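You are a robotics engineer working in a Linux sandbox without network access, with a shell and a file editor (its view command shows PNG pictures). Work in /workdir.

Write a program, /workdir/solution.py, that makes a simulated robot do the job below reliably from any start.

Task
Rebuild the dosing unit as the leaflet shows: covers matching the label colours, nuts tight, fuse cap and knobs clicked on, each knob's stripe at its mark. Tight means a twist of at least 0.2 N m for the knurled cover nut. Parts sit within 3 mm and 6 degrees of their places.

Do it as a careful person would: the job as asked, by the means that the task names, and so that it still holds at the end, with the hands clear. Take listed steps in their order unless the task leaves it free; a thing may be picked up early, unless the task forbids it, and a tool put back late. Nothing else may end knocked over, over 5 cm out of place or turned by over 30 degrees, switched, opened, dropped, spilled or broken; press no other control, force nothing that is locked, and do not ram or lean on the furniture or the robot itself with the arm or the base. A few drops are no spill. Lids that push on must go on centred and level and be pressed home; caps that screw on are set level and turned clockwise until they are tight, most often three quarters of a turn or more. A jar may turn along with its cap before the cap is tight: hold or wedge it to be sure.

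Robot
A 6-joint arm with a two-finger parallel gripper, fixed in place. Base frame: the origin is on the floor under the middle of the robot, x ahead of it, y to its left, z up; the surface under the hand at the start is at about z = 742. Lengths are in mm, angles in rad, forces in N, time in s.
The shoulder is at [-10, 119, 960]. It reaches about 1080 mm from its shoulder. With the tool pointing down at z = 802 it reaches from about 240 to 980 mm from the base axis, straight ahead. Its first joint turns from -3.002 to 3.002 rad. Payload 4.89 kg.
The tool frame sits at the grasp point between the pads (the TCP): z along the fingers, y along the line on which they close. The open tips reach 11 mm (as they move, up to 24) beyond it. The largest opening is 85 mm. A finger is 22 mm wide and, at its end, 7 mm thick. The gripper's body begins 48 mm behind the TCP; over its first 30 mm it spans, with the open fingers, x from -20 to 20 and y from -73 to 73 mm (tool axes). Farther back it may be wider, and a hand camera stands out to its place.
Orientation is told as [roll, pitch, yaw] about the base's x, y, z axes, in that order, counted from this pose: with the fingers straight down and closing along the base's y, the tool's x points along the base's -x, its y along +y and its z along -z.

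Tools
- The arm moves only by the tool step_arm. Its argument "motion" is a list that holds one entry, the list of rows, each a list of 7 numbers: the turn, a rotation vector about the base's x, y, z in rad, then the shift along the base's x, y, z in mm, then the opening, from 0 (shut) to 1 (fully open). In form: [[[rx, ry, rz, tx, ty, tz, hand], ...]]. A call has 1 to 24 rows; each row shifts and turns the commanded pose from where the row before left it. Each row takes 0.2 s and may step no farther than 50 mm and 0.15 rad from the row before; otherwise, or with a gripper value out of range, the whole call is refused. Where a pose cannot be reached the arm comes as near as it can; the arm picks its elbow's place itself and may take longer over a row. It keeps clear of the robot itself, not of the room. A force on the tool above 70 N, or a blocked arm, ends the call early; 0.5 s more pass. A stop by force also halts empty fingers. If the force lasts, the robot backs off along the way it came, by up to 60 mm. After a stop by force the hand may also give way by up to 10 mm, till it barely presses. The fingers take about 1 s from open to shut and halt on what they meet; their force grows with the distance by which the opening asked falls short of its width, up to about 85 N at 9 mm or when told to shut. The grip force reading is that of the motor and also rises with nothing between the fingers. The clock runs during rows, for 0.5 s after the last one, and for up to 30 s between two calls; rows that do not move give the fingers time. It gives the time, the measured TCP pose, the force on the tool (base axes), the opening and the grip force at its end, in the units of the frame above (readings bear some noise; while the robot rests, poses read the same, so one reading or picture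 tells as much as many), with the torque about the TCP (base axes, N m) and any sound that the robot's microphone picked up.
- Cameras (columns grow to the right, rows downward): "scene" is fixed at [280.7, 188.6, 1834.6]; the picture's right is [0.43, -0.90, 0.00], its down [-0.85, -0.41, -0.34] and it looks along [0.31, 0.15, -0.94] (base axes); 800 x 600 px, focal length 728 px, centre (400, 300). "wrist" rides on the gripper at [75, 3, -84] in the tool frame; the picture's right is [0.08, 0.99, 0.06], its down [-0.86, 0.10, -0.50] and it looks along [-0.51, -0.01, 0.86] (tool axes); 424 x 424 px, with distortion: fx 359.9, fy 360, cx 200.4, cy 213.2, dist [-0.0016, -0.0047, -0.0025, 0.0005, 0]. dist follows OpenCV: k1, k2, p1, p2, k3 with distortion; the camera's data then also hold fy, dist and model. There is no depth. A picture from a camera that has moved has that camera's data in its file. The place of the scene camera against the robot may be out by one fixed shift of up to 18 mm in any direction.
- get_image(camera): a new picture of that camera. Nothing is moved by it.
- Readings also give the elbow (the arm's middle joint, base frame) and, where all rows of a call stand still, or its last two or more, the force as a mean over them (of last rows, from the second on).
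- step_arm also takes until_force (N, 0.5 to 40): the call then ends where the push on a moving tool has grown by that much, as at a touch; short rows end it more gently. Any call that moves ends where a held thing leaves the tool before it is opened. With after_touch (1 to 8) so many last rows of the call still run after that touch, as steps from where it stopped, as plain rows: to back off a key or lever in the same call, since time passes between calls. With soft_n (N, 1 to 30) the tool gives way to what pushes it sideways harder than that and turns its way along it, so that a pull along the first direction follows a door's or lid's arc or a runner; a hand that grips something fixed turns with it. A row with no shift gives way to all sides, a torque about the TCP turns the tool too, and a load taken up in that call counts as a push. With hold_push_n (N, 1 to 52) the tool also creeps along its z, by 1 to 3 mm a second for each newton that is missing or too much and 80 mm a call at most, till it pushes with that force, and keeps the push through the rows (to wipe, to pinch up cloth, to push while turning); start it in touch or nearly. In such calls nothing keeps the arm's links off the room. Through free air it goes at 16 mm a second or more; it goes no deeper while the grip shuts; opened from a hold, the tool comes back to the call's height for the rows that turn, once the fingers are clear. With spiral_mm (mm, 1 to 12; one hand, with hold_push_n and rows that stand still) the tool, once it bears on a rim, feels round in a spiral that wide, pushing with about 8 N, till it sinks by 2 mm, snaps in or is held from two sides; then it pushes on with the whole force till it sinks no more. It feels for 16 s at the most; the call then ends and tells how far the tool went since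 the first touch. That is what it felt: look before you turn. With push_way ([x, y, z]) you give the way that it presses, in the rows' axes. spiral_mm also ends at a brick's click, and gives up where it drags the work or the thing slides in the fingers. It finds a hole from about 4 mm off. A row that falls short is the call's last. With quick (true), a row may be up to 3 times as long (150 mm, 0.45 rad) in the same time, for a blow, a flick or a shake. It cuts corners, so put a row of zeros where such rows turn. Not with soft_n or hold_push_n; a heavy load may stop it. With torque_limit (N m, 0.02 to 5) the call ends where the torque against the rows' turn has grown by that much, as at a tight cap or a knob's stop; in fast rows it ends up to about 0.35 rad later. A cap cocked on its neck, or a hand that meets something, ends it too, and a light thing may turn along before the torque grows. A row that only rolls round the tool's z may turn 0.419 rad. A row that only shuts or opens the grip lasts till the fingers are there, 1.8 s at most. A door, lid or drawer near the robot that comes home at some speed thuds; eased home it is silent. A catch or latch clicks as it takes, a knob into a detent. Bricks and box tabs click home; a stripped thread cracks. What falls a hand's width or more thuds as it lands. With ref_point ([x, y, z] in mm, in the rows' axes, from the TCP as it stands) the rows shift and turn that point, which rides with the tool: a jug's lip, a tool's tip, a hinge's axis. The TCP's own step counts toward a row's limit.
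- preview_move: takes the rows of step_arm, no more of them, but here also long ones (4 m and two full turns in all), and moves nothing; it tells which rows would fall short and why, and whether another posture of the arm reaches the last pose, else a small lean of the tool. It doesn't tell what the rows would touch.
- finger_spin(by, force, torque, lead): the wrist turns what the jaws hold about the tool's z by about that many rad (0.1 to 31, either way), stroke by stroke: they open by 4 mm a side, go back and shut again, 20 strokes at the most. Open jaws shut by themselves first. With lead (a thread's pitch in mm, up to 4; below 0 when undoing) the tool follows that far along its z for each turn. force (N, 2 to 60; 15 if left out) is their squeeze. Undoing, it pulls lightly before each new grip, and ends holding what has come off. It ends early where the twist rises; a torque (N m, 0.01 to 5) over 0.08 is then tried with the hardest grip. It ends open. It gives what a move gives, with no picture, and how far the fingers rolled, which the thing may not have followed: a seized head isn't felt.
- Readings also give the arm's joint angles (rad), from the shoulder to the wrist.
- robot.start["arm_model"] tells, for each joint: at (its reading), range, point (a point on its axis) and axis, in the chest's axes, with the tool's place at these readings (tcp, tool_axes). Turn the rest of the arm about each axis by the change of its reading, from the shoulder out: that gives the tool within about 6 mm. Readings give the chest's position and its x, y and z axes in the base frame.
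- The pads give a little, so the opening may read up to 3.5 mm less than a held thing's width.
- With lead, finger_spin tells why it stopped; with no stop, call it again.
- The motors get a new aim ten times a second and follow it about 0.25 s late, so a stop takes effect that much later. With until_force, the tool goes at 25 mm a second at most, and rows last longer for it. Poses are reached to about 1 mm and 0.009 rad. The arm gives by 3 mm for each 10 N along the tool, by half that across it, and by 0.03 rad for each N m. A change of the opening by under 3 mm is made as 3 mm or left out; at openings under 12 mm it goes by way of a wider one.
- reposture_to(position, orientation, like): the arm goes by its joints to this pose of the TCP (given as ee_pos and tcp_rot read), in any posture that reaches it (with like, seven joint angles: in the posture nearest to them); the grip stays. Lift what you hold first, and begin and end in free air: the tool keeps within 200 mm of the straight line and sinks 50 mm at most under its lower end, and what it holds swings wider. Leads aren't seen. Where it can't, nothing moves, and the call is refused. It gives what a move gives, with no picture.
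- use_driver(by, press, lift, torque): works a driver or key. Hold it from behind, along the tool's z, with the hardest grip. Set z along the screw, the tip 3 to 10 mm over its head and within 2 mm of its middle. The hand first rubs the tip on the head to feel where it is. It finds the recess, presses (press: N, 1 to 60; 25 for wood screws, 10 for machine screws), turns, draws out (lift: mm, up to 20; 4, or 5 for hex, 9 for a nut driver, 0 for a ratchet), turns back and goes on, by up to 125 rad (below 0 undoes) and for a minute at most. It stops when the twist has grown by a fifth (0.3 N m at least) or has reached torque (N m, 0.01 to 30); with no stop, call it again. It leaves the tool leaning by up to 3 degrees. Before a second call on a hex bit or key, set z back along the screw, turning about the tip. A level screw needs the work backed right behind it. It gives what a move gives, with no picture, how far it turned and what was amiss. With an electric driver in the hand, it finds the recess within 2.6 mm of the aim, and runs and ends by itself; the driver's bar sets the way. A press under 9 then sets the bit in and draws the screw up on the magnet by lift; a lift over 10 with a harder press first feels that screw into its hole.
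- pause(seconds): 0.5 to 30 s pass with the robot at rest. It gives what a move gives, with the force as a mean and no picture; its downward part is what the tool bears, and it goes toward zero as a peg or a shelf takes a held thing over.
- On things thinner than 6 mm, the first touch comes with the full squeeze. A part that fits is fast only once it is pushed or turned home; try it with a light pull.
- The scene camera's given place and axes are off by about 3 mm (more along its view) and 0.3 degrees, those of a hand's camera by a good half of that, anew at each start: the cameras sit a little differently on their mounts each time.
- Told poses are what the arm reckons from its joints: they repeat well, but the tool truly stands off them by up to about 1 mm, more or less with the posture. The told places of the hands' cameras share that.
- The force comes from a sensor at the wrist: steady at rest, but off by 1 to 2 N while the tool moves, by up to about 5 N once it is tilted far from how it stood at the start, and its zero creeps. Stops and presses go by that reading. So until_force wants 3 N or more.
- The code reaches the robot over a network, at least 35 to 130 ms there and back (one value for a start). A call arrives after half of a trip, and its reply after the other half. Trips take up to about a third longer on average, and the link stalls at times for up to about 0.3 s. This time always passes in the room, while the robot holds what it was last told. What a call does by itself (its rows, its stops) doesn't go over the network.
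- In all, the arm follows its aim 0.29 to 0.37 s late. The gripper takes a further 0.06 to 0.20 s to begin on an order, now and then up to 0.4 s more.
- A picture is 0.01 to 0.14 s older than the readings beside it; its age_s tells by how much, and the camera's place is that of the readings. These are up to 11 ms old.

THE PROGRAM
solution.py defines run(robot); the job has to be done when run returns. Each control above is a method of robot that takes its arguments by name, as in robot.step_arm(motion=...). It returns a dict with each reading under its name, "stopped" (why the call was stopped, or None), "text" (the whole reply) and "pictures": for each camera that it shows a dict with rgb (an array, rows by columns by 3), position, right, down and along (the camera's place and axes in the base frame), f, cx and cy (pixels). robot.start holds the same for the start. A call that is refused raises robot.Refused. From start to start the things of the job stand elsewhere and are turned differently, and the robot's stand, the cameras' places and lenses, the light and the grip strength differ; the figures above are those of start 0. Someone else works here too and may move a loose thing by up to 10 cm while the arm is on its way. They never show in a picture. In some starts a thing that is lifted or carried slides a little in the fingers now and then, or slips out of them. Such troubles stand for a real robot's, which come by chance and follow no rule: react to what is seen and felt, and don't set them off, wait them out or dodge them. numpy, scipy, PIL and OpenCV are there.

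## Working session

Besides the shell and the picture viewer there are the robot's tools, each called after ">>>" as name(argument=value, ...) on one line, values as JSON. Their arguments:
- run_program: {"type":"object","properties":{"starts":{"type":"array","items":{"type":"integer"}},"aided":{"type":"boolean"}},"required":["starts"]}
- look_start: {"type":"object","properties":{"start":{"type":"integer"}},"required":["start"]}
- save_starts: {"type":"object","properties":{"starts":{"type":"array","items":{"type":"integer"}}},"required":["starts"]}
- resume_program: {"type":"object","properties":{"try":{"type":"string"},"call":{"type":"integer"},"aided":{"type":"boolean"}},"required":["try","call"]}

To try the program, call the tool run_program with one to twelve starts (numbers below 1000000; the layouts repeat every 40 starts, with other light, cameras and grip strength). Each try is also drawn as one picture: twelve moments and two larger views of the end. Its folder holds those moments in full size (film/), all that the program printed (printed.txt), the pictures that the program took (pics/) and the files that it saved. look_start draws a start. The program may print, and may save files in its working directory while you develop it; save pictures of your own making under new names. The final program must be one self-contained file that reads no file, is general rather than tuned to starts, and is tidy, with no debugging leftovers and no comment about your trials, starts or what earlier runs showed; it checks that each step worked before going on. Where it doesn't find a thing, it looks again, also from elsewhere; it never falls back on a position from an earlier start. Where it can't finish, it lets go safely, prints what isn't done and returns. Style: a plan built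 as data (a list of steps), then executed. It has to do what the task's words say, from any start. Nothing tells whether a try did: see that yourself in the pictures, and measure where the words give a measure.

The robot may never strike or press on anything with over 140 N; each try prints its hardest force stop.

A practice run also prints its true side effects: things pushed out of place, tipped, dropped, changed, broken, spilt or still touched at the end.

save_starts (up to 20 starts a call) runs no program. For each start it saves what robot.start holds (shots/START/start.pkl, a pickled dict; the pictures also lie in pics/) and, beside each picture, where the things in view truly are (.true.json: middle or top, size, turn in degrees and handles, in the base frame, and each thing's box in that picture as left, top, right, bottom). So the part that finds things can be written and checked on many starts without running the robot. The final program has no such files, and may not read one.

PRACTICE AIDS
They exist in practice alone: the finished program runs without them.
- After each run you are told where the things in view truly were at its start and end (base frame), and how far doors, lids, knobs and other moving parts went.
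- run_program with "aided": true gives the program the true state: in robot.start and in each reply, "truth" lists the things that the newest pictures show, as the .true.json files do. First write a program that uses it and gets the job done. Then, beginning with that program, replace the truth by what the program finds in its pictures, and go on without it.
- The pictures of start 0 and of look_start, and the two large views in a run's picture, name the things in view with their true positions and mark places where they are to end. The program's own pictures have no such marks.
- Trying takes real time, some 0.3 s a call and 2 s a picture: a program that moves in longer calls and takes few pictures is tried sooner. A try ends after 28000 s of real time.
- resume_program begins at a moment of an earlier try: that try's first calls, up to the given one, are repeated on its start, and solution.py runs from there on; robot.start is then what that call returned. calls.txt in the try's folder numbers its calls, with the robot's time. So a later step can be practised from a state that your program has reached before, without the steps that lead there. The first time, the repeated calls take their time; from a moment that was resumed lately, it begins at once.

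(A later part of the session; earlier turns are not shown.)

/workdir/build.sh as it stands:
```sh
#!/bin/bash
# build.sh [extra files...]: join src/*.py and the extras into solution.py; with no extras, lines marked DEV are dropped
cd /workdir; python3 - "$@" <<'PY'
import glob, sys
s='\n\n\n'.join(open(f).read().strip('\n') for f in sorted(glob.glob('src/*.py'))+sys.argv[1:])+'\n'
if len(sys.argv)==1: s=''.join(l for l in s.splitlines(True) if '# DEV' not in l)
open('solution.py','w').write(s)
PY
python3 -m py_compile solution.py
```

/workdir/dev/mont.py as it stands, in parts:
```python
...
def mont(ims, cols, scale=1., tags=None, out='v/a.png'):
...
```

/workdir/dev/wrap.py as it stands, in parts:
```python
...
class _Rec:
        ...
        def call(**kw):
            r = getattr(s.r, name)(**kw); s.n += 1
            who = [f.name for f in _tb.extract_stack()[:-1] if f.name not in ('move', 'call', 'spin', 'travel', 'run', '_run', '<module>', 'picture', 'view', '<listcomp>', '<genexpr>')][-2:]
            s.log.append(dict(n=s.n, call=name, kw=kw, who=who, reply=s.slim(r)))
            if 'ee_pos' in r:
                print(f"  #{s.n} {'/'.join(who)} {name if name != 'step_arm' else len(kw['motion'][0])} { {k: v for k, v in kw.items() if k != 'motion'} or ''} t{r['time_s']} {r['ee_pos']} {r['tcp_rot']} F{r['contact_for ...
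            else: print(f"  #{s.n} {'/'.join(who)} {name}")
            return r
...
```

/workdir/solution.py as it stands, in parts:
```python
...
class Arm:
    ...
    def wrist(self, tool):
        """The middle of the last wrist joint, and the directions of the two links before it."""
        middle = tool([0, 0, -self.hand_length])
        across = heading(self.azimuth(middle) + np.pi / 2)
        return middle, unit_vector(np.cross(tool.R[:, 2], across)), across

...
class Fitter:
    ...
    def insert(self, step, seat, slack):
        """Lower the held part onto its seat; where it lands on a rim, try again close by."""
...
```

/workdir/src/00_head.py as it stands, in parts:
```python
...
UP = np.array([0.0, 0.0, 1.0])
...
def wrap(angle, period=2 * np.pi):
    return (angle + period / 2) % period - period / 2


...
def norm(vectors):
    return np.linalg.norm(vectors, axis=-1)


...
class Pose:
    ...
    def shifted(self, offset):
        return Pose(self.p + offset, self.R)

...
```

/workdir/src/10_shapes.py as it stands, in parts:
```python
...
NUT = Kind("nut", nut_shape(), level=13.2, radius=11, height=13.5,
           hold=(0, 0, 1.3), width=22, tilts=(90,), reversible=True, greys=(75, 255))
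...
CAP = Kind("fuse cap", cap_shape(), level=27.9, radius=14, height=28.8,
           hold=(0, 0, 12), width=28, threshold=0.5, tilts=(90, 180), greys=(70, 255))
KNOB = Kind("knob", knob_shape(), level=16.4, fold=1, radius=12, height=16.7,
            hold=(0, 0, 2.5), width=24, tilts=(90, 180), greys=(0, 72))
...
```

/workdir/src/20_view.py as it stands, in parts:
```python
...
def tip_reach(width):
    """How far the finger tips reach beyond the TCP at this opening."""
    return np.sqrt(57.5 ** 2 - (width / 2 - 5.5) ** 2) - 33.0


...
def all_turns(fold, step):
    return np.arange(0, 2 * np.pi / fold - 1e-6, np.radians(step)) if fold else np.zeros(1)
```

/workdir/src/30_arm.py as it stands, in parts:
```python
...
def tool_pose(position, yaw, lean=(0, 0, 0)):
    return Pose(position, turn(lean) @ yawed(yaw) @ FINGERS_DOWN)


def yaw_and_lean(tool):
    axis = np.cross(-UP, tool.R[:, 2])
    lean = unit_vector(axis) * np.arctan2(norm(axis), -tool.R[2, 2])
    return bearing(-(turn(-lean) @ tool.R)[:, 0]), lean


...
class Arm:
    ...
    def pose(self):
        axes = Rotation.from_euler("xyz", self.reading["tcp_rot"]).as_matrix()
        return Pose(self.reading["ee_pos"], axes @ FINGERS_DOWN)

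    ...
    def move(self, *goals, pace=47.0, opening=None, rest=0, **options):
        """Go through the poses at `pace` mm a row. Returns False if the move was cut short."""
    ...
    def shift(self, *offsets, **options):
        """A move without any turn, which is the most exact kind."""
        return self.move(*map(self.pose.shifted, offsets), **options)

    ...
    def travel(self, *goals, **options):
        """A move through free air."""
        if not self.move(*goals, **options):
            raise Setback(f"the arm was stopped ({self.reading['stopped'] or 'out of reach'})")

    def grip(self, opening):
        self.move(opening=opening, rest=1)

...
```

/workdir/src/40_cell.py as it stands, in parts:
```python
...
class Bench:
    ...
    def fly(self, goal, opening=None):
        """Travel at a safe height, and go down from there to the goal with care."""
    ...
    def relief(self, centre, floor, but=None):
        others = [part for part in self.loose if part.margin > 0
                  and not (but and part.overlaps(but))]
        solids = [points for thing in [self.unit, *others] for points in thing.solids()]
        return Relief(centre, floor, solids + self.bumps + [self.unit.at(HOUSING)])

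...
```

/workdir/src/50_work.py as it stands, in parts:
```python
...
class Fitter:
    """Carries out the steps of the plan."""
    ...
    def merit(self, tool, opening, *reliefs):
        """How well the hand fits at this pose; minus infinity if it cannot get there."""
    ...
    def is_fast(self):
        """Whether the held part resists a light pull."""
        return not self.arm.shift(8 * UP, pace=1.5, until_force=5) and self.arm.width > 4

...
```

View /workdir/runs/025_start2009/film.png

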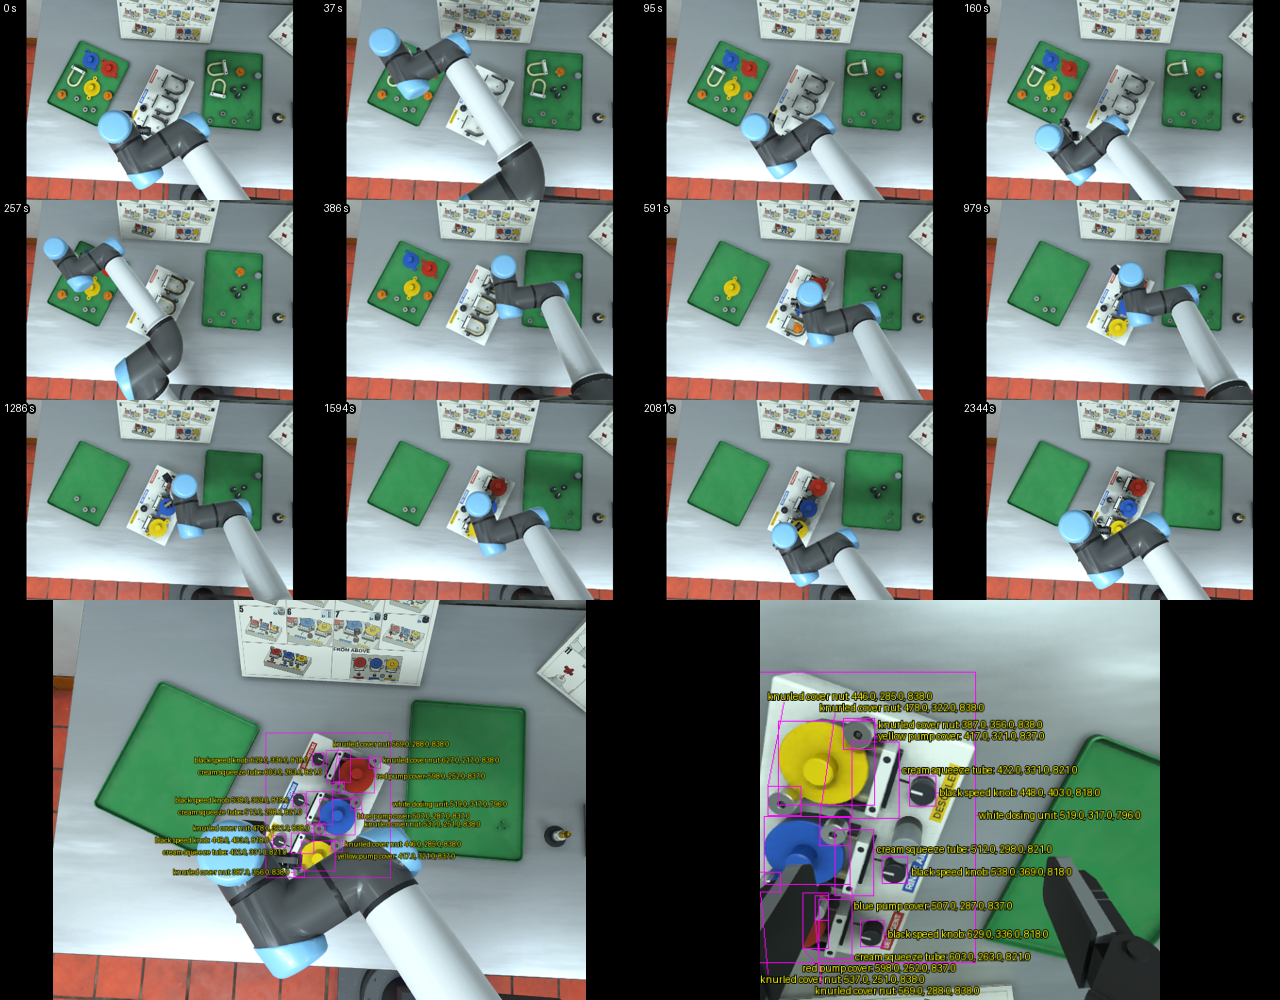

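```bash
cd /workdir && cat > dev/ends.py <<'E'
import sys,glob,cv2
sys.path.insert(0,'dev'); from mont import mont
D=sorted(glob.glob(f'runs/{sys.argv[1]}*'))
def pic(d,k): return cv2.imread(sorted(glob.glob(d+'/pics/*wrist.png'),key=lambda f:int(f.split('/')[-1].split('_')[0]))[k])[...,::-1]
mont([pic(d,-1) for d in D],4,.75,[d.split('start')[1] for d in D])
E
python3 dev/ends.py 025; cat runs/025*/printed.txt | sort | uniq -c; ./build.sh; grep -n '.\{101,\}' solution.py
```

```text
      1 Not done: the whole job
      1 Stopped, as the dosing unit was not found.
      9 The dosing unit is rebuilt.
```

View /workdir/v/a.png

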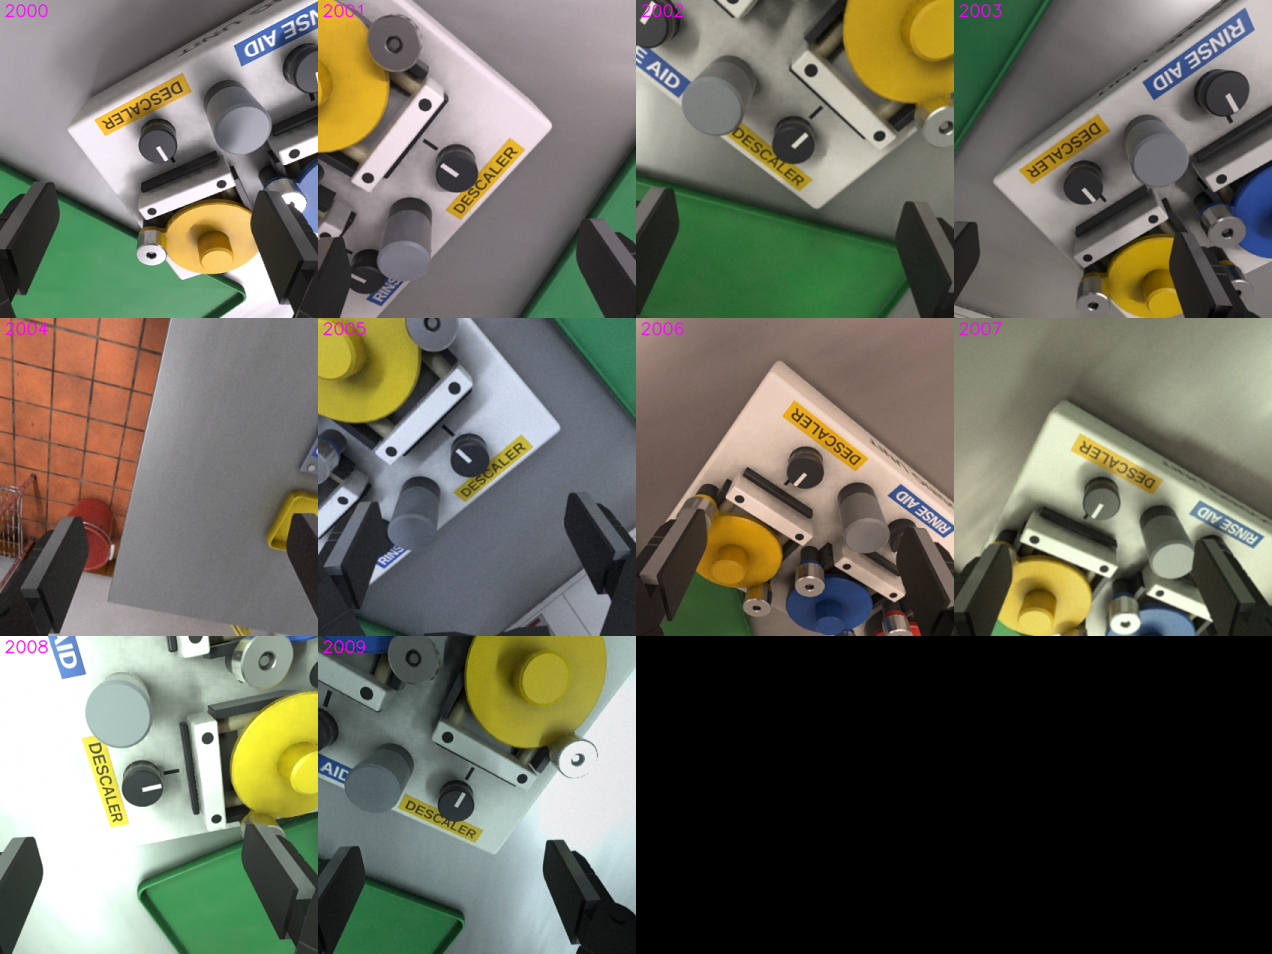

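>>> run_program(starts=[2044,2010,2011,2012,2013,2014,2015,2016,2017,2018,2019,2020])

```text
start 2044: the program ran to its end; ended at 2069 s after 505 calls; force stops 0; side effects: none; picture: runs/026_start2044/film.png
truly, at the start (base frame, mm): white dosing unit middle [456.0, 396.0, 797.0], turned -2.0 degrees; cream squeeze tube middle [500.0, 789.0, 764.0], turned -55.0 degrees; orange roller hub middle [515.0, 587.0, 767.0], turned -174.0 degrees; red pump cover middle [730.0, 200.0, 764.0], turned 162.0 degrees; cream squeeze tube middle [510.0, 668.0, 764.0], turned 142.0 degrees; orange roller hub middle [393.0, 797.0, 767.0], turned -127.0 degrees; blue pump cover middle [638.0, 638.0, 764.0], turned -81.0 degrees; cream squeeze tube middle [625.0, 177.0, 764.0], turned -51.0 degrees; orange roller hub middle [770.0, 92.0, 767.0], turned 16.0 degrees; yellow pump cover middle [621.0, 775.0, 764.0], turned -30.0 degrees; ceramic fuse middle [576.0, 24.0, 773.0], turned 151.0 degrees; knurled cover nut middle [424.0, 716.0, 760.0], turned 68.0 degrees; knurled cover nut middle [389.0, 645.0, 760.0], turned 44.0 degrees; black speed knob middle [660.0, 108.0, 762.0], turned 124.0 degrees; knurled cover nut middle [401.0, 593.0, 760.0], turned -140.0 degrees; knurled cover nut middle [549.0, 197.0, 760.0], turned 37.0 degrees
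truly, at the end (base frame, mm): white dosing unit middle [456.0, 396.0, 797.0], turned -2.0 degrees; cream squeeze tube middle [457.0, 418.0, 823.0], turned -2.0 degrees; red pump cover middle [357.0, 433.0, 840.0], turned 178.0 degrees; cream squeeze tube middle [356.0, 421.0, 823.0], turned -2.0 degrees; blue pump cover middle [458.0, 429.0, 840.0], turned -2.0 degrees; cream squeeze tube middle [558.0, 414.0, 823.0], turned -2.0 degrees; yellow pump cover middle [558.0, 426.0, 840.0], turned -2.0 degrees; knurled cover nut middle [599.0, 400.0, 841.0], turned 82.0 degrees; knurled cover nut middle [498.0, 404.0, 841.0], turned 70.0 degrees; black speed knob middle [454.0, 337.0, 821.0], turned -3.0 degrees; knurled cover nut middle [517.0, 451.0, 841.0], turned 175.0 degrees; knurled cover nut middle [416.0, 455.0, 841.0], turned -54.0 degrees; black speed knob middle [555.0, 334.0, 821.0], turned -1.0 degrees; knurled cover nut middle [315.0, 458.0, 841.0], turned 165.0 degrees; knurled cover nut middle [397.0, 407.0, 841.0], turned -134.0 degrees; black speed knob middle [353.0, 340.0, 821.0], turned -1.0 degrees
The dosing unit is rebuilt.

start 2010: the program ran to its end; ended at 2013 s after 496 calls; force stops 0; side effects: none; picture: runs/026_start2010/film.png
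truly, at the start (base frame, mm): white dosing unit middle [644.0, 52.0, 792.0], turned -116.0 degrees; cream squeeze tube middle [768.0, 415.0, 762.0], turned -98.0 degrees; orange roller hub middle [699.0, 255.0, 764.0], turned 90.0 degrees; red pump cover middle [838.0, 340.0, 762.0], turned 111.0 degrees; cream squeeze tube middle [705.0, 345.0, 762.0], turned -119.0 degrees; orange roller hub middle [684.0, 494.0, 764.0], turned -163.0 degrees; blue pump cover middle [794.0, 235.0, 762.0], turned 151.0 degrees; cream squeeze tube middle [740.0, -274.0, 762.0], turned 58.0 degrees; orange roller hub middle [716.0, -331.0, 764.0], turned -62.0 degrees; yellow pump cover middle [637.0, -220.0, 762.0], turned -15.0 degrees; ceramic fuse middle [472.0, -333.0, 770.0], turned 16.0 degrees; knurled cover nut middle [649.0, 405.0, 758.0], turned 161.0 degrees; knurled cover nut middle [632.0, 357.0, 758.0], turned 64.0 degrees; black speed knob middle [623.0, -296.0, 760.0], turned 56.0 degrees; knurled cover nut middle [642.0, -356.0, 758.0], turned 79.0 degrees; knurled cover nut middle [403.0, -106.0, 754.0], turned 124.0 degrees
truly, at the end (base frame, mm): white dosing unit middle [640.0, 52.0, 792.0], turned -116.0 degrees; cream squeeze tube middle [658.0, 43.0, 815.0], turned -116.0 degrees; red pump cover middle [708.0, 120.0, 830.0], turned 64.0 degrees; cream squeeze tube middle [698.0, 125.0, 815.0], turned -116.0 degrees; blue pump cover middle [667.0, 38.0, 830.0], turned 64.0 degrees; cream squeeze tube middle [617.0, -39.0, 815.0], turned -116.0 degrees; yellow pump cover middle [627.0, -44.0, 830.0], turned 64.0 degrees; knurled cover nut middle [704.0, 63.0, 831.0], turned 100.0 degrees; knurled cover nut middle [744.0, 144.0, 831.0], turned 13.0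 degrees; black speed knob middle [552.0, -6.0, 813.0], turned -117.0 degrees; knurled cover nut middle [672.0, 96.0, 831.0], turned -9.0 degrees; knurled cover nut middle [590.0, -67.0, 831.0], turned 7.0 degrees; black speed knob middle [593.0, 76.0, 813.0], turned -116.0 degrees; knurled cover nut middle [663.0, -19.0, 831.0], turned 53.0 degrees; knurled cover nut middle [631.0, 14.0, 831.0], turned -116.0 degrees; black speed knob middle [633.0, 157.0, 813.0], turned -116.0 degrees
tube of the left pump: the tube is no longer where it was
The dosing unit is rebuilt.

start 2011: the program ran to its end; ended at 2298 s after 551 calls; force stops 0; side effects: none; picture: runs/026_start2011/film.png
truly, at the start (base frame, mm): white dosing unit middle [503.0, 444.0, 789.0], turned 9.0 degrees; cream squeeze tube middle [496.0, 837.0, 759.0], turned -149.0 degrees; orange roller hub middle [545.0, 665.0, 761.0], turned 155.0 degrees; red pump cover middle [594.0, 193.0, 759.0], turned -169.0 degrees; cream squeeze tube middle [492.0, 746.0, 759.0], turned 43.0 degrees; orange roller hub middle [407.0, 830.0, 761.0], turned -95.0 degrees; blue pump cover middle [633.0, 718.0, 759.0], turned 120.0 degrees; cream squeeze tube middle [725.0, 216.0, 759.0], turned 158.0 degrees; orange roller hub middle [730.0, 142.0, 761.0], turned -93.0 degrees; yellow pump cover middle [603.0, 830.0, 759.0], turned -121.0 degrees; ceramic fuse middle [614.0, 9.0, 767.0], turned 112.0 degrees; knurled cover nut middle [406.0, 759.0, 755.0], turned -154.0 degrees; knurled cover nut middle [448.0, 683.0, 755.0], turned -179.0 degrees; black speed knob middle [662.0, 124.0, 757.0], turned -70.0 degrees; knurled cover nut middle [449.0, 628.0, 755.0], turned -151.0 degrees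; knurled cover nut middle [544.0, 154.0, 755.0], turned 138.0 degrees
truly, at the end (base frame, mm): white dosing unit middle [504.0, 444.0, 789.0], turned 8.0 degrees; cream squeeze tube middle [593.0, 477.0, 813.0], turned 9.0 degrees; red pump cover middle [409.0, 461.0, 828.0], turned -172.0 degrees; cream squeeze tube middle [410.0, 450.0, 813.0], turned 8.0 degrees; blue pump cover middle [500.0, 474.0, 828.0], turned -172.0 degrees; cream squeeze tube middle [502.0, 463.0, 813.0], turned 8.0 degrees; yellow pump cover middle [591.0, 487.0, 828.0], turned -172.0 degrees; knurled cover nut middle [632.0, 471.0, 829.0], turned 52.0 degrees; knurled cover nut middle [550.0, 504.0, 829.0], turned -152.0 degrees; black speed knob middle [512.0, 391.0, 811.0], turned 11.0 degrees; knurled cover nut middle [541.0, 458.0, 829.0], turned 98.0 degrees; knurled cover nut middle [458.0, 491.0, 829.0], turned 131.0 degrees; black speed knob middle [603.0, 404.0, 811.0], turned 7.0 degrees; knurled cover nut middle [449.0, 445.0, 829.0], turned -105.0 degrees; knurled cover nut middle [367.0, 477.0, 829.0], turned -73.0 degrees; black speed knob middle [420.0, 377.0, 811.0], turned 7.0 degrees
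tube of the middle pump: the tube is no longer where it was
The dosing unit is rebuilt.

start 2012: the program ran to its end; ended at 2579 s after 635 calls; force stops 0; side effects: none; picture: runs/026_start2012/film.png
truly, at the start (base frame, mm): white dosing unit middle [631.0, 210.0, 779.0], turned 165.0 degrees; cream squeeze tube middle [915.0, 538.0, 751.0], turned 127.0 degrees; orange roller hub middle [772.0, 425.0, 753.0], turned -41.0 degrees; red pump cover middle [912.0, 426.0, 751.0], turned 115.0 degrees; cream squeeze tube middle [786.0, 528.0, 751.0], turned 27.0 degrees; orange roller hub middle [734.0, 667.0, 753.0], turned 131.0 degrees; blue pump cover middle [831.0, 614.0, 751.0], turned 136.0 degrees; cream squeeze tube middle [876.0, -96.0, 751.0], turned -131.0 degrees; orange roller hub middle [867.0, -176.0, 753.0], turned 105.0 degrees; yellow pump cover middle [764.0, -70.0, 751.0], turned -9.0 degrees; ceramic fuse middle [558.0, -142.0, 754.0], turned 29.0 degrees; knurled cover nut middle [622.0, -128.0, 747.0], turned 93.0 degrees; knurled cover nut middle [729.0, 527.0, 747.0], turned 123.0 degrees; black speed knob middle [731.0, 560.0, 749.0], turned -110.0 degrees; knurled cover nut middle [696.0, 463.0, 747.0], turned 5.0 degrees; knurled cover nut middle [633.0, -53.0, 747.0], turned 61.0 degrees
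truly, at the end (base frame, mm): white dosing unit middle [630.0, 210.0, 779.0], turned 164.0 degrees; cream squeeze tube middle [539.0, 216.0, 802.0], turned 165.0 degrees; red pump cover middle [708.0, 158.0, 817.0], turned 164.0 degrees; cream squeeze tube middle [711.0, 168.0, 802.0], turned 165.0 degrees; blue pump cover middle [623.0, 181.0, 817.0], turned 165.0 degrees; cream squeeze tube middle [626.0, 191.0, 802.0], turned 165.0 degrees; yellow pump cover middle [537.0, 205.0, 817.0], turned -15.0 degrees; knurled cover nut middle [678.0, 188.0, 818.0], turned 7.0 degrees; knurled cover nut middle [507.0, 235.0, 818.0], turned -10.0 degrees; black speed knob middle [558.0, 283.0, 800.0], turned 164.0 degrees; knurled cover nut middle [566.0, 175.0, 818.0], turned 25.0 degrees; knurled cover nut middle [738.0, 127.0, 818.0], turned -23.0 degrees; black speed knob middle [644.0, 260.0, 800.0], turned 165.0 degrees; knurled cover nut middle [592.0, 212.0, 818.0], turned 103.0 degrees; knurled cover nut middle [652.0, 151.0, 818.0], turned 156.0 degrees; black speed knob middle [730.0, 236.0, 800.0], turned 166.0 degrees
The dosing unit is rebuilt.

start 2013: the program ran to its end; ended at 2189 s after 523 calls; force stops 0; side effects: none; picture: runs/026_start2013/film.png
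truly, at the start (base frame, mm): white dosing unit middle [622.0, 209.0, 782.0], turned -157.0 degrees; cream squeeze tube middle [752.0, 500.0, 749.0], turned 114.0 degrees; orange roller hub middle [639.0, 475.0, 752.0], turned -155.0 degrees; red pump cover middle [772.0, 37.0, 750.0], turned -67.0 degrees; cream squeeze tube middle [654.0, 542.0, 749.0], turned 83.0 degrees; orange roller hub middle [574.0, 672.0, 752.0], turned -134.0 degrees; blue pump cover middle [763.0, 611.0, 749.0], turned -6.0 degrees; cream squeeze tube middle [657.0, 4.0, 750.0], turned 37.0 degrees; orange roller hub middle [789.0, -51.0, 752.0], turned -78.0 degrees; yellow pump cover middle [659.0, 641.0, 749.0], turned 165.0 degrees; ceramic fuse middle [597.0, -149.0, 758.0], turned 104.0 degrees; knurled cover nut middle [547.0, 593.0, 745.0], turned 156.0 degrees; knurled cover nut middle [555.0, 532.0, 745.0], turned 134.0 degrees; black speed knob middle [705.0, -84.0, 747.0], turned -162.0 degrees; knurled cover nut middle [537.0, 487.0, 745.0], turned -63.0 degrees; knurled cover nut middle [582.0, -14.0, 745.0], turned -99.0 degrees
truly, at the end (base frame, mm): white dosing unit middle [622.0, 209.0, 782.0], turned -157.0 degrees; cream squeeze tube middle [538.0, 151.0, 808.0], turned -158.0 degrees; red pump cover middle [728.0, 217.0, 825.0], turned 23.0 degrees; cream squeeze tube middle [631.0, 190.0, 808.0], turned -158.0 degrees; blue pump cover middle [635.0, 179.0, 825.0], turned 22.0 degrees; cream squeeze tube middle [722.0, 228.0, 808.0], turned -158.0 degrees; yellow pump cover middle [543.0, 140.0, 825.0], turned -157.0 degrees; knurled cover nut middle [495.0, 146.0, 826.0], turned -150.0 degrees; knurled cover nut middle [590.0, 134.0, 826.0], turned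 159.0 degrees; black speed knob middle [507.0, 225.0, 806.0], turned -158.0 degrees; knurled cover nut middle [587.0, 185.0, 826.0], turned -10.0 degrees; knurled cover nut middle [683.0, 172.0, 826.0], turned -5.0 degrees; black speed knob middle [600.0, 263.0, 806.0], turned -159.0 degrees; knurled cover nut middle [775.0, 211.0, 826.0], turned 81.0 degrees; knurled cover nut middle [680.0, 223.0, 826.0], turned -143.0 degrees; black speed knob middle [692.0, 302.0, 806.0], turned -158.0 degrees
The dosing unit is rebuilt.

start 2014: the program ran to its end; ended at 1951 s after 483 calls; force stops 0; side effects: none; picture: runs/026_start2014/film.png
truly, at the start (base frame, mm): white dosing unit middle [391.0, 487.0, 789.0], turned -11.0 degrees; cream squeeze tube middle [89.0, 783.0, 758.0], turned -142.0 degrees; orange roller hub middle [239.0, 701.0, 761.0], turned -4.0 degrees; red pump cover middle [704.0, 425.0, 759.0], turned -62.0 degrees; cream squeeze tube middle [105.0, 885.0, 758.0], turned 53.0 degrees; orange roller hub middle [46.0, 692.0, 761.0], turned -39.0 degrees; blue pump cover middle [254.0, 821.0, 758.0], turned 64.0 degrees; cream squeeze tube middle [608.0, 363.0, 759.0], turned 22.0 degrees; orange roller hub middle [758.0, 356.0, 761.0], turned -84.0 degrees; yellow pump cover middle [166.0, 717.0, 758.0], turned 89.0 degrees; ceramic fuse middle [720.0, 201.0, 767.0], turned -119.0 degrees; knurled cover nut middle [75.0, 661.0, 754.0], turned -136.0 degrees; knurled cover nut middle [140.0, 632.0, 754.0], turned 85.0 degrees; black speed knob middle [709.0, 339.0, 756.0], turned -62.0 degrees; knurled cover nut middle [214.0, 629.0, 754.0], turned -13.0 degrees; knurled cover nut middle [519.0, 197.0, 751.0], turned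 9.0 degrees
truly, at the end (base frame, mm): white dosing unit middle [389.0, 487.0, 789.0], turned -12.0 degrees; cream squeeze tube middle [393.0, 507.0, 814.0], turned -11.0 degrees; red pump cover middle [301.0, 538.0, 830.0], turned -12.0 degrees; cream squeeze tube middle [486.0, 488.0, 814.0], turned -12.0 degrees; blue pump cover middle [395.0, 518.0, 830.0], turned -12.0 degrees; cream squeeze tube middle [300.0, 527.0, 814.0], turned -12.0 degrees; yellow pump cover middle [489.0, 499.0, 830.0], turned -12.0 degrees; knurled cover nut middle [429.0, 488.0, 831.0], turned 128.0 degrees; knurled cover nut middle [336.0, 507.0, 831.0], turned -62.0 degrees; black speed knob middle [377.0, 432.0, 812.0], turned -11.0 degrees; knurled cover nut middle [361.0, 549.0, 831.0], turned -133.0 degrees; knurled cover nut middle [455.0, 529.0, 831.0], turned 178.0 degrees; black speed knob middle [471.0, 413.0, 812.0], turned -12.0 degrees; knurled cover nut middle [267.0, 569.0, 831.0], turned -138.0 degrees; knurled cover nut middle [523.0, 468.0, 831.0], turned -123.0 degrees; black speed knob middle [283.0, 452.0, 812.0], turned -12.0 degrees
tube of the left pump: the fingers missed the tube
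The dosing unit is rebuilt.

start 2015: the program ran to its end; ended at 2371 s after 604 calls; force stops 0; side effects: none; picture: runs/026_start2015/film.png
truly, at the start (base frame, mm): white dosing unit middle [744.0, 151.0, 782.0], turned 166.0 degrees; cream squeeze tube middle [952.0, 563.0, 751.0], turned -81.0 degrees; orange roller hub middle [824.0, 389.0, 753.0], turned 42.0 degrees; red pump cover middle [701.0, -91.0, 751.0], turned 53.0 degrees; cream squeeze tube middle [861.0, 468.0, 751.0], turned 163.0 degrees; orange roller hub middle [764.0, 604.0, 753.0], turned 27.0 degrees; blue pump cover middle [952.0, 425.0, 751.0], turned 101.0 degrees; cream squeeze tube middle [794.0, -131.0, 751.0], turned 120.0 degrees; orange roller hub middle [777.0, -215.0, 754.0], turned -70.0 degrees; yellow pump cover middle [853.0, 577.0, 751.0], turned -27.0 degrees; ceramic fuse middle [537.0, -180.0, 759.0], turned 111.0 degrees; knurled cover nut middle [755.0, 548.0, 747.0], turned 100.0 degrees; knurled cover nut middle [771.0, 461.0, 747.0], turned 55.0 degrees; black speed knob middle [700.0, -167.0, 749.0], turned -146.0 degrees; knurled cover nut middle [774.0, 411.0, 747.0], turned -102.0 degrees; knurled cover nut middle [525.0, -29.0, 743.0], turned -165.0 degrees
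truly, at the end (base frame, mm): white dosing unit middle [744.0, 151.0, 782.0], turned 166.0 degrees; cream squeeze tube middle [647.0, 155.0, 807.0], turned 166.0 degrees; red pump cover middle [829.0, 98.0, 822.0], turned -13.0 degrees; cream squeeze tube middle [738.0, 132.0, 807.0], turned 167.0 degrees; blue pump cover middle [737.0, 120.0, 822.0], turned 166.0 degrees; cream squeeze tube middle [832.0, 110.0, 807.0], turned 166.0 degrees; yellow pump cover middle [644.0, 143.0, 822.0], turned -14.0 degrees; knurled cover nut middle [769.0, 89.0, 823.0], turned 88.0 degrees; knurled cover nut middle [796.0, 130.0, 823.0], turned 147.0 degrees; black speed knob middle [757.0, 205.0, 804.0], turned 165.0 degrees; knurled cover nut middle [862.0, 67.0, 823.0], turned -102.0 degrees; knurled cover nut middle [611.0, 175.0, 823.0], turned -171.0 degrees; black speed knob middle [665.0, 228.0, 804.0], turned 165.0 degrees; knurled cover nut middle [703.0, 152.0, 823.0], turned -31.0 degrees; knurled cover nut middle [677.0, 112.0, 823.0], turned 96.0 degrees; black speed knob middle [849.0, 183.0, 804.0], turned 165.0 degrees
The dosing unit is rebuilt.

start 2016: the program ran to its end; ended at 2223 s after 507 calls; force stops 0; side effects: none; picture: runs/026_start2016/film.png
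truly, at the start (base frame, mm): white dosing unit middle [578.0, 371.0, 790.0], turned 12.0 degrees; cream squeeze tube middle [543.0, 799.0, 758.0], turned 88.0 degrees; orange roller hub middle [560.0, 630.0, 760.0], turned -178.0 degrees; red pump cover middle [560.0, 705.0, 758.0], turned -27.0 degrees; cream squeeze tube middle [657.0, 802.0, 758.0], turned -23.0 degrees; orange roller hub middle [442.0, 816.0, 760.0], turned 161.0 degrees; blue pump cover middle [659.0, 640.0, 758.0], turned -1.0 degrees; cream squeeze tube middle [766.0, 199.0, 758.0], turned -158.0 degrees; orange roller hub middle [795.0, 121.0, 761.0], turned 109.0 degrees; yellow pump cover middle [666.0, 178.0, 758.0], turned 11.0 degrees; ceramic fuse middle [616.0, -6.0, 766.0], turned 120.0 degrees; knurled cover nut middle [460.0, 750.0, 754.0], turned -134.0 degrees; knurled cover nut middle [443.0, 718.0, 754.0], turned -96.0 degrees; black speed knob middle [697.0, 110.0, 756.0], turned 132.0 degrees; knurled cover nut middle [476.0, 643.0, 754.0], turned 76.0 degrees; knurled cover nut middle [552.0, 141.0, 754.0], turned 159.0 degrees
truly, at the end (base frame, mm): white dosing unit middle [577.0, 371.0, 790.0], turned 13.0 degrees; cream squeeze tube middle [573.0, 392.0, 816.0], turned 13.0 degrees; red pump cover middle [473.0, 381.0, 832.0], turned 13.0 degrees; cream squeeze tube middle [670.0, 414.0, 816.0], turned 13.0 degrees; blue pump cover middle [570.0, 403.0, 832.0], turned 13.0 degrees; cream squeeze tube middle [476.0, 370.0, 816.0], turned 13.0 degrees; yellow pump cover middle [666.0, 426.0, 832.0], turned 13.0 degrees; knurled cover nut middle [712.0, 411.0, 833.0], turned -154.0 degrees; knurled cover nut middle [615.0, 389.0, 833.0], turned 58.0 degrees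; black speed knob middle [687.0, 337.0, 813.0], turned 11.0 degrees; knurled cover nut middle [621.0, 439.0, 833.0], turned -9.0 degrees; knurled cover nut middle [524.0, 417.0, 833.0], turned 80.0 degrees; black speed knob middle [493.0, 293.0, 813.0], turned 14.0 degrees; knurled cover nut middle [428.0, 395.0, 833.0], turned -89.0 degrees; knurled cover nut middle [518.0, 367.0, 833.0], turned 153.0 degrees; black speed knob middle [590.0, 315.0, 813.0], turned 14.0 degrees
The dosing unit is rebuilt.

start 2017: the program ran to its end; ended at 1820 s after 499 calls; force stops 0; side effects: none; picture: runs/026_start2017/film.png
truly, at the start (base frame, mm): white dosing unit middle [681.0, 13.0, 775.0], turned 177.0 degrees; cream squeeze tube middle [970.0, 278.0, 745.0], turned 124.0 degrees; orange roller hub middle [854.0, 256.0, 748.0], turned 77.0 degrees; red pump cover middle [962.0, 387.0, 745.0], turned -81.0 degrees; cream squeeze tube middle [844.0, -240.0, 745.0], turned 154.0 degrees; orange roller hub middle [734.0, 433.0, 748.0], turned 150.0 degrees; blue pump cover middle [734.0, -204.0, 745.0], turned -156.0 degrees; cream squeeze tube middle [826.0, 420.0, 745.0], turned 64.0 degrees; orange roller hub middle [850.0, -315.0, 748.0], turned -40.0 degrees; yellow pump cover middle [846.0, 323.0, 745.0], turned -150.0 degrees; ceramic fuse middle [663.0, -352.0, 753.0], turned 144.0 degrees; knurled cover nut middle [737.0, 359.0, 741.0], turned -33.0 degrees; knurled cover nut middle [742.0, 313.0, 741.0], turned -150.0 degrees; black speed knob middle [767.0, 239.0, 743.0], turned 0.0 degrees; knurled cover nut middle [757.0, -288.0, 741.0], turned -109.0 degrees; knurled cover nut middle [608.0, -196.0, 741.0], turned 39.0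 degrees
truly, at the end (base frame, mm): white dosing unit middle [680.0, 13.0, 775.0], turned 177.0 degrees; cream squeeze tube middle [589.0, -1.0, 798.0], turned 177.0 degrees; red pump cover middle [770.0, -22.0, 814.0], turned -3.0 degrees; cream squeeze tube middle [771.0, -11.0, 798.0], turned 176.0 degrees; blue pump cover middle [679.0, -17.0, 814.0], turned 177.0 degrees; cream squeeze tube middle [679.0, -6.0, 798.0], turned 177.0 degrees; yellow pump cover middle [588.0, -12.0, 814.0], turned 177.0 degrees; knurled cover nut middle [551.0, 12.0, 815.0], turned 36.0 degrees; knurled cover nut middle [642.0, 7.0, 815.0], turned -176.0 degrees; black speed knob middle [683.0, 67.0, 796.0], turned 176.0 degrees; knurled cover nut middle [624.0, -36.0, 815.0], turned -118.0 degrees; knurled cover nut middle [806.0, -46.0, 815.0], turned 37.0 degrees; black speed knob middle [592.0, 72.0, 796.0], turned 176.0 degrees; knurled cover nut middle [733.0, 2.0, 815.0], turned -179.0 degrees; knurled cover nut middle [715.0, -41.0, 815.0], turned 169.0 degrees; black speed knob middle [774.0, 62.0, 796.0], turned 176.0 degrees
red cover of the left pump: the red cover is no longer where it was
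The dosing unit is rebuilt.

start 2018: the program ran to its end; ended at 2070 s after 523 calls; force stops 0; side effects: none; picture: runs/026_start2018/film.png
truly, at the start (base frame, mm): white dosing unit middle [646.0, 196.0, 787.0], turned 161.0 degrees; cream squeeze tube middle [774.0, -151.0, 757.0], turned 50.0 degrees; orange roller hub middle [719.0, 396.0, 759.0], turned 157.0 degrees; red pump cover middle [767.0, 548.0, 757.0], turned -132.0 degrees; cream squeeze tube middle [850.0, 415.0, 757.0], turned -5.0 degrees; orange roller hub middle [692.0, 573.0, 759.0], turned 121.0 degrees; blue pump cover middle [768.0, 464.0, 757.0], turned -109.0 degrees; cream squeeze tube middle [697.0, -89.0, 757.0], turned 50.0 degrees; orange roller hub middle [728.0, -226.0, 759.0], turned 98.0 degrees; yellow pump cover middle [863.0, 512.0, 757.0], turned 136.0 degrees; ceramic fuse middle [505.0, -191.0, 765.0], turned -103.0 degrees; knurled cover nut middle [650.0, 548.0, 753.0], turned -164.0 degrees; knurled cover nut middle [654.0, 460.0, 753.0], turned 96.0 degrees; black speed knob middle [605.0, -178.0, 754.0], turned 18.0 degrees; knurled cover nut middle [654.0, 410.0, 753.0], turned -158.0 degrees; knurled cover nut middle [574.0, -23.0, 753.0], turned -124.0 degrees
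truly, at the end (base frame, mm): white dosing unit middle [644.0, 196.0, 787.0], turned 161.0 degrees; cream squeeze tube middle [551.0, 207.0, 811.0], turned 161.0 degrees; red pump cover middle [722.0, 136.0, 826.0], turned 161.0 degrees; cream squeeze tube middle [726.0, 147.0, 811.0], turned 161.0 degrees; blue pump cover middle [635.0, 167.0, 826.0], turned 161.0 degrees; cream squeeze tube middle [638.0, 177.0, 811.0], turned 161.0 degrees; yellow pump cover middle [548.0, 197.0, 826.0], turned 161.0 degrees; knurled cover nut middle [518.0, 230.0, 827.0], turned -151.0 degrees; knurled cover nut middle [576.0, 163.0, 827.0], turned 33.0 degrees; black speed knob middle [749.0, 217.0, 808.0], turned 161.0 degrees; knurled cover nut middle [605.0, 200.0, 827.0], turned -160.0 degrees; knurled cover nut middle [751.0, 103.0, 827.0], turned -173.0 degrees; black speed knob middle [662.0, 247.0, 808.0], turned 160.0 degrees; knurled cover nut middle [663.0, 133.0, 827.0], turned 96.0 degrees; knurled cover nut middle [693.0, 170.0, 827.0], turned 26.0 degrees; black speed knob middle [575.0, 277.0, 808.0], turned 160.0 degrees
The dosing unit is rebuilt.

start 2019: the program ran to its end; ended at 2217 s after 559 calls; force stops 0; side effects: none; picture: runs/026_start2019/film.png
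truly, at the start (base frame, mm): white dosing unit middle [670.0, 178.0, 779.0], turned 174.0 degrees; cream squeeze tube middle [883.0, 471.0, 750.0], turned 171.0 degrees; orange roller hub middle [747.0, 397.0, 752.0], turned 173.0 degrees; red pump cover middle [821.0, 587.0, 750.0], turned -58.0 degrees; cream squeeze tube middle [884.0, -82.0, 750.0], turned 19.0 degrees; orange roller hub middle [655.0, 553.0, 752.0], turned -92.0 degrees; blue pump cover middle [738.0, 469.0, 750.0], turned 101.0 degrees; cream squeeze tube middle [807.0, -62.0, 750.0], turned -173.0 degrees; orange roller hub middle [885.0, -178.0, 752.0], turned 170.0 degrees; yellow pump cover middle [729.0, 575.0, 750.0], turned 15.0 degrees; ceramic fuse middle [690.0, -222.0, 757.0], turned 69.0 degrees; knurled cover nut middle [666.0, 493.0, 746.0], turned -53.0 degrees; knurled cover nut middle [641.0, 460.0, 746.0], turned -115.0 degrees; black speed knob middle [818.0, -208.0, 748.0], turned -150.0 degrees; knurled cover nut middle [697.0, 400.0, 746.0], turned 39.0 degrees; knurled cover nut middle [666.0, -43.0, 746.0], turned 51.0 degrees
truly, at the end (base frame, mm): white dosing unit middle [669.0, 177.0, 779.0], turned 174.0 degrees; cream squeeze tube middle [579.0, 167.0, 802.0], turned 174.0 degrees; red pump cover middle [754.0, 139.0, 817.0], turned -6.0 degrees; cream squeeze tube middle [668.0, 159.0, 802.0], turned 174.0 degrees; blue pump cover middle [666.0, 147.0, 817.0], turned -5.0 degrees; cream squeeze tube middle [756.0, 150.0, 802.0], turned 175.0 degrees; yellow pump cover middle [578.0, 156.0, 817.0], turned -5.0 degrees; knurled cover nut middle [543.0, 181.0, 817.0], turned -28.0 degrees; knurled cover nut middle [631.0, 172.0, 817.0], turned -108.0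 degrees; black speed knob middle [585.0, 237.0, 800.0], turned 173.0 degrees; knurled cover nut middle [700.0, 123.0, 817.0], turned 48.0 degrees; knurled cover nut middle [720.0, 164.0, 817.0], turned 60.0 degrees; black speed knob middle [762.0, 220.0, 800.0], turned 175.0 degrees; knurled cover nut middle [789.0, 114.0, 817.0], turned -23.0 degrees; knurled cover nut middle [612.0, 132.0, 817.0], turned -58.0 degrees; black speed knob middle [674.0, 229.0, 800.0], turned 176.0 degrees
rear nut of the right pump: the fingers missed the nut
The dosing unit is rebuilt.

start 2020: the program ran to its end; ended at 2284 s after 515 calls; force stops 0; side effects: none; picture: runs/026_start2020/film.png
truly, at the start (base frame, mm): white dosing unit middle [546.0, 230.0, 783.0], turned 14.0 degrees; cream squeeze tube middle [644.0, 678.0, 751.0], turned 64.0 degrees; orange roller hub middle [633.0, 511.0, 753.0], turned -20.0 degrees; red pump cover middle [781.0, -24.0, 751.0], turned 157.0 degrees; cream squeeze tube middle [669.0, 576.0, 751.0], turned 91.0 degrees; orange roller hub middle [548.0, 674.0, 753.0], turned -157.0 degrees; blue pump cover middle [771.0, 669.0, 751.0], turned -12.0 degrees; cream squeeze tube middle [674.0, -20.0, 751.0], turned 8.0 degrees; orange roller hub middle [768.0, -116.0, 754.0], turned 69.0 degrees; yellow pump cover middle [783.0, 532.0, 751.0], turned 156.0 degrees; ceramic fuse middle [597.0, -170.0, 759.0], turned -130.0 degrees; knurled cover nut middle [573.0, 601.0, 747.0], turned -108.0 degrees; knurled cover nut middle [538.0, 554.0, 747.0], turned -54.0 degrees; black speed knob middle [658.0, -116.0, 749.0], turned 154.0 degrees; knurled cover nut middle [547.0, 485.0, 747.0], turned 156.0 degrees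; knurled cover nut middle [510.0, 7.0, 747.0], turned -166.0 degrees
truly, at the end (base frame, mm): white dosing unit middle [545.0, 231.0, 783.0], turned 14.0 degrees; cream squeeze tube middle [637.0, 276.0, 809.0], turned 14.0 degrees; red pump cover middle [441.0, 239.0, 825.0], turned -166.0 degrees; cream squeeze tube middle [540.0, 251.0, 809.0], turned 14.0 degrees; blue pump cover middle [538.0, 263.0, 825.0], turned 14.0 degrees; cream squeeze tube middle [445.0, 227.0, 809.0], turned 14.0 degrees; yellow pump cover middle [633.0, 287.0, 825.0], turned -166.0 degrees; knurled cover nut middle [679.0, 274.0, 826.0], turned 153.0 degrees; knurled cover nut middle [588.0, 300.0, 826.0], turned -34.0 degrees; black speed knob middle [463.0, 150.0, 806.0], turned 13.0 degrees; knurled cover nut middle [583.0, 250.0, 826.0], turned 73.0 degrees; knurled cover nut middle [487.0, 226.0, 826.0], turned -156.0 degrees; black speed knob middle [655.0, 199.0, 806.0], turned 14.0 degrees; knurled cover nut middle [395.0, 252.0, 826.0], turned -39.0 degrees; knurled cover nut middle [491.0, 276.0, 826.0], turned 115.0 degrees; black speed knob middle [559.0, 175.0, 806.0], turned 13.0 degrees
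The dosing unit is rebuilt.
```

```bash
cd /workdir && cp solution.py old/solution_026.py && python3 dev/ends.py 026
```

```text
(no output)
```

View /workdir/v/a.png

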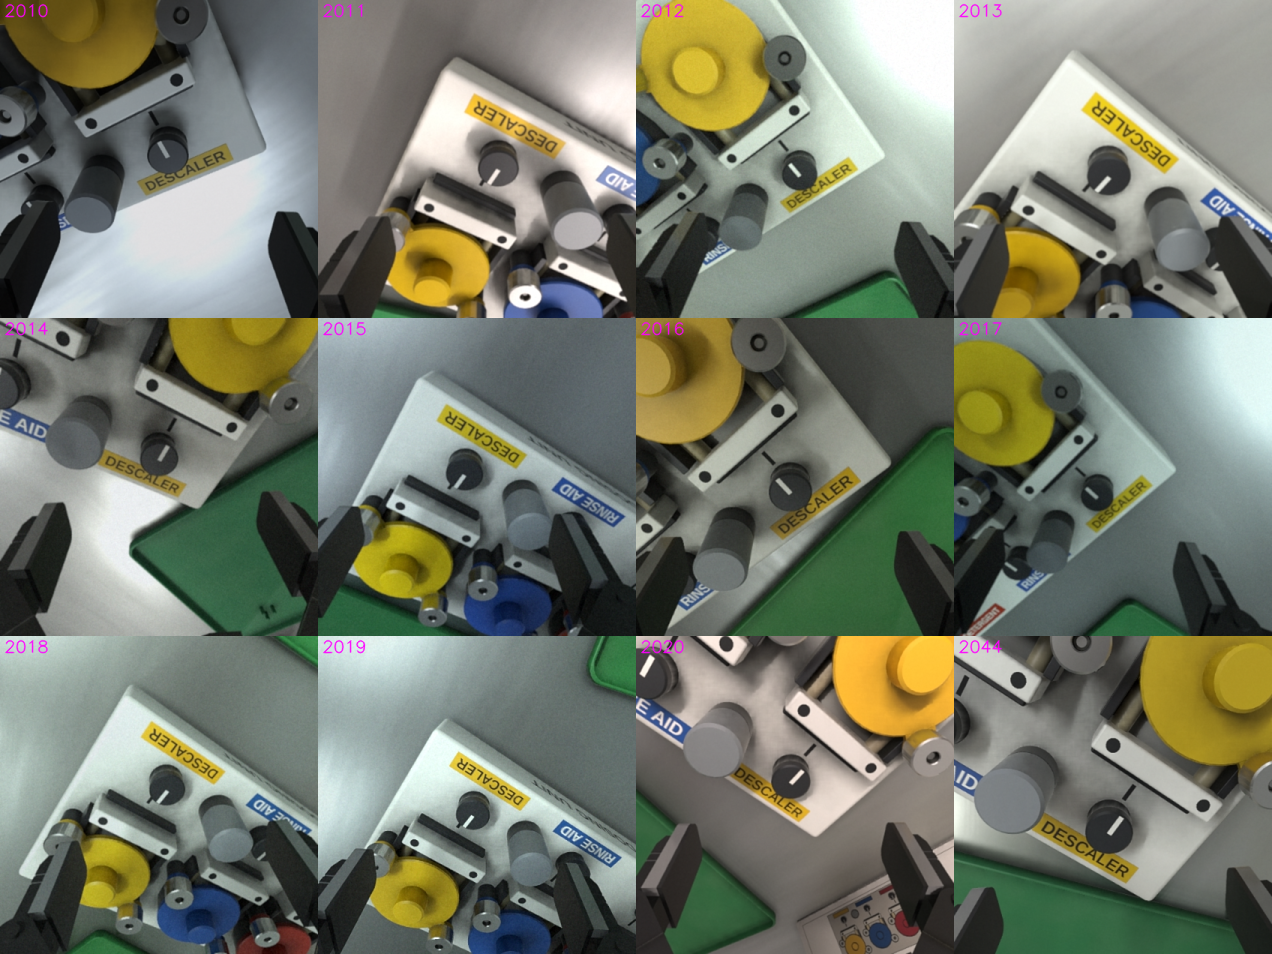

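```bash
cd /workdir && cat > dev/audit.py <<'E'
def DEV_SKIP_SPIN(step): return False
_withdraw = Fitter.withdraw; _perform = Fitter.perform; _DONE = []
def _p(self, step):
    _perform(self, step); _DONE.append((step, yaw_and_lean(self.arm.pose)[0]))
def _w(self):
    arm, bench = self.arm, self.bench
    def truth(p):
        t = min(arm.robot.get_image(camera='wrist')['truth'], key=lambda t: norm(np.subtract(t['centre'], p)))
        return t['name'].split()[-1], t['centre'][2], t['yaw']
    try:
      for step, yaw in _DONE:
        seat = self.seat(step)
        if step.kind in (NUT, CAP, KNOB):
            tool = tool_pose(seat.p + UP * (step.kind.height - 8 + tip_reach(step.kind.width)), yaw)
            if step.kind is NUT: tool = max((tool_pose(tool.p, y) for y in all_turns(1, 15)), key=lambda t: self.merit(t, 31, bench.relief(seat.p, bench.table)))
            bench.fly(tool.shifted(20 * UP), step.kind.width + 10); arm.move(rest=4); arm.shift(tool.p - arm.pose.p, pace=4, until_force=8); arm.grip(0); arm.move(rest=3)
            if step.kind is NUT:
                a, m0, y0 = truth(seat.p + 7 * UP), arm.reading['moment'][2], arm.pose.yaw; M = []
                for _ in range(12):
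                    arm.call(arm.robot.step_arm, motion=[[[0, 0, -0.02, 0, 0, 0, 0], [0] * 7, [0] * 7]]); M.append(round(arm.reading['moment'][2] - m0, 2))
                    if abs(M[-1]) > .22: break
                print('AUDIT', step.name, a, truth(seat.p + 7 * UP), m0, M, np.degrees(wrap(arm.pose.yaw - y0)).round(1))
            else: print('AUDIT', step.name, 'fast', self.is_fast(), arm.force)
            arm.grip(arm.width + 9); arm.travel(arm.pose.shifted(30 * UP), pace=10)
    except Exception: print('AUDIT', _tb.format_exc())
    _withdraw(self)
Fitter.withdraw, Fitter.perform = _w, _p
E
./build.sh dev/wrap.py dev/audit.py
```

```text
(no output)
```

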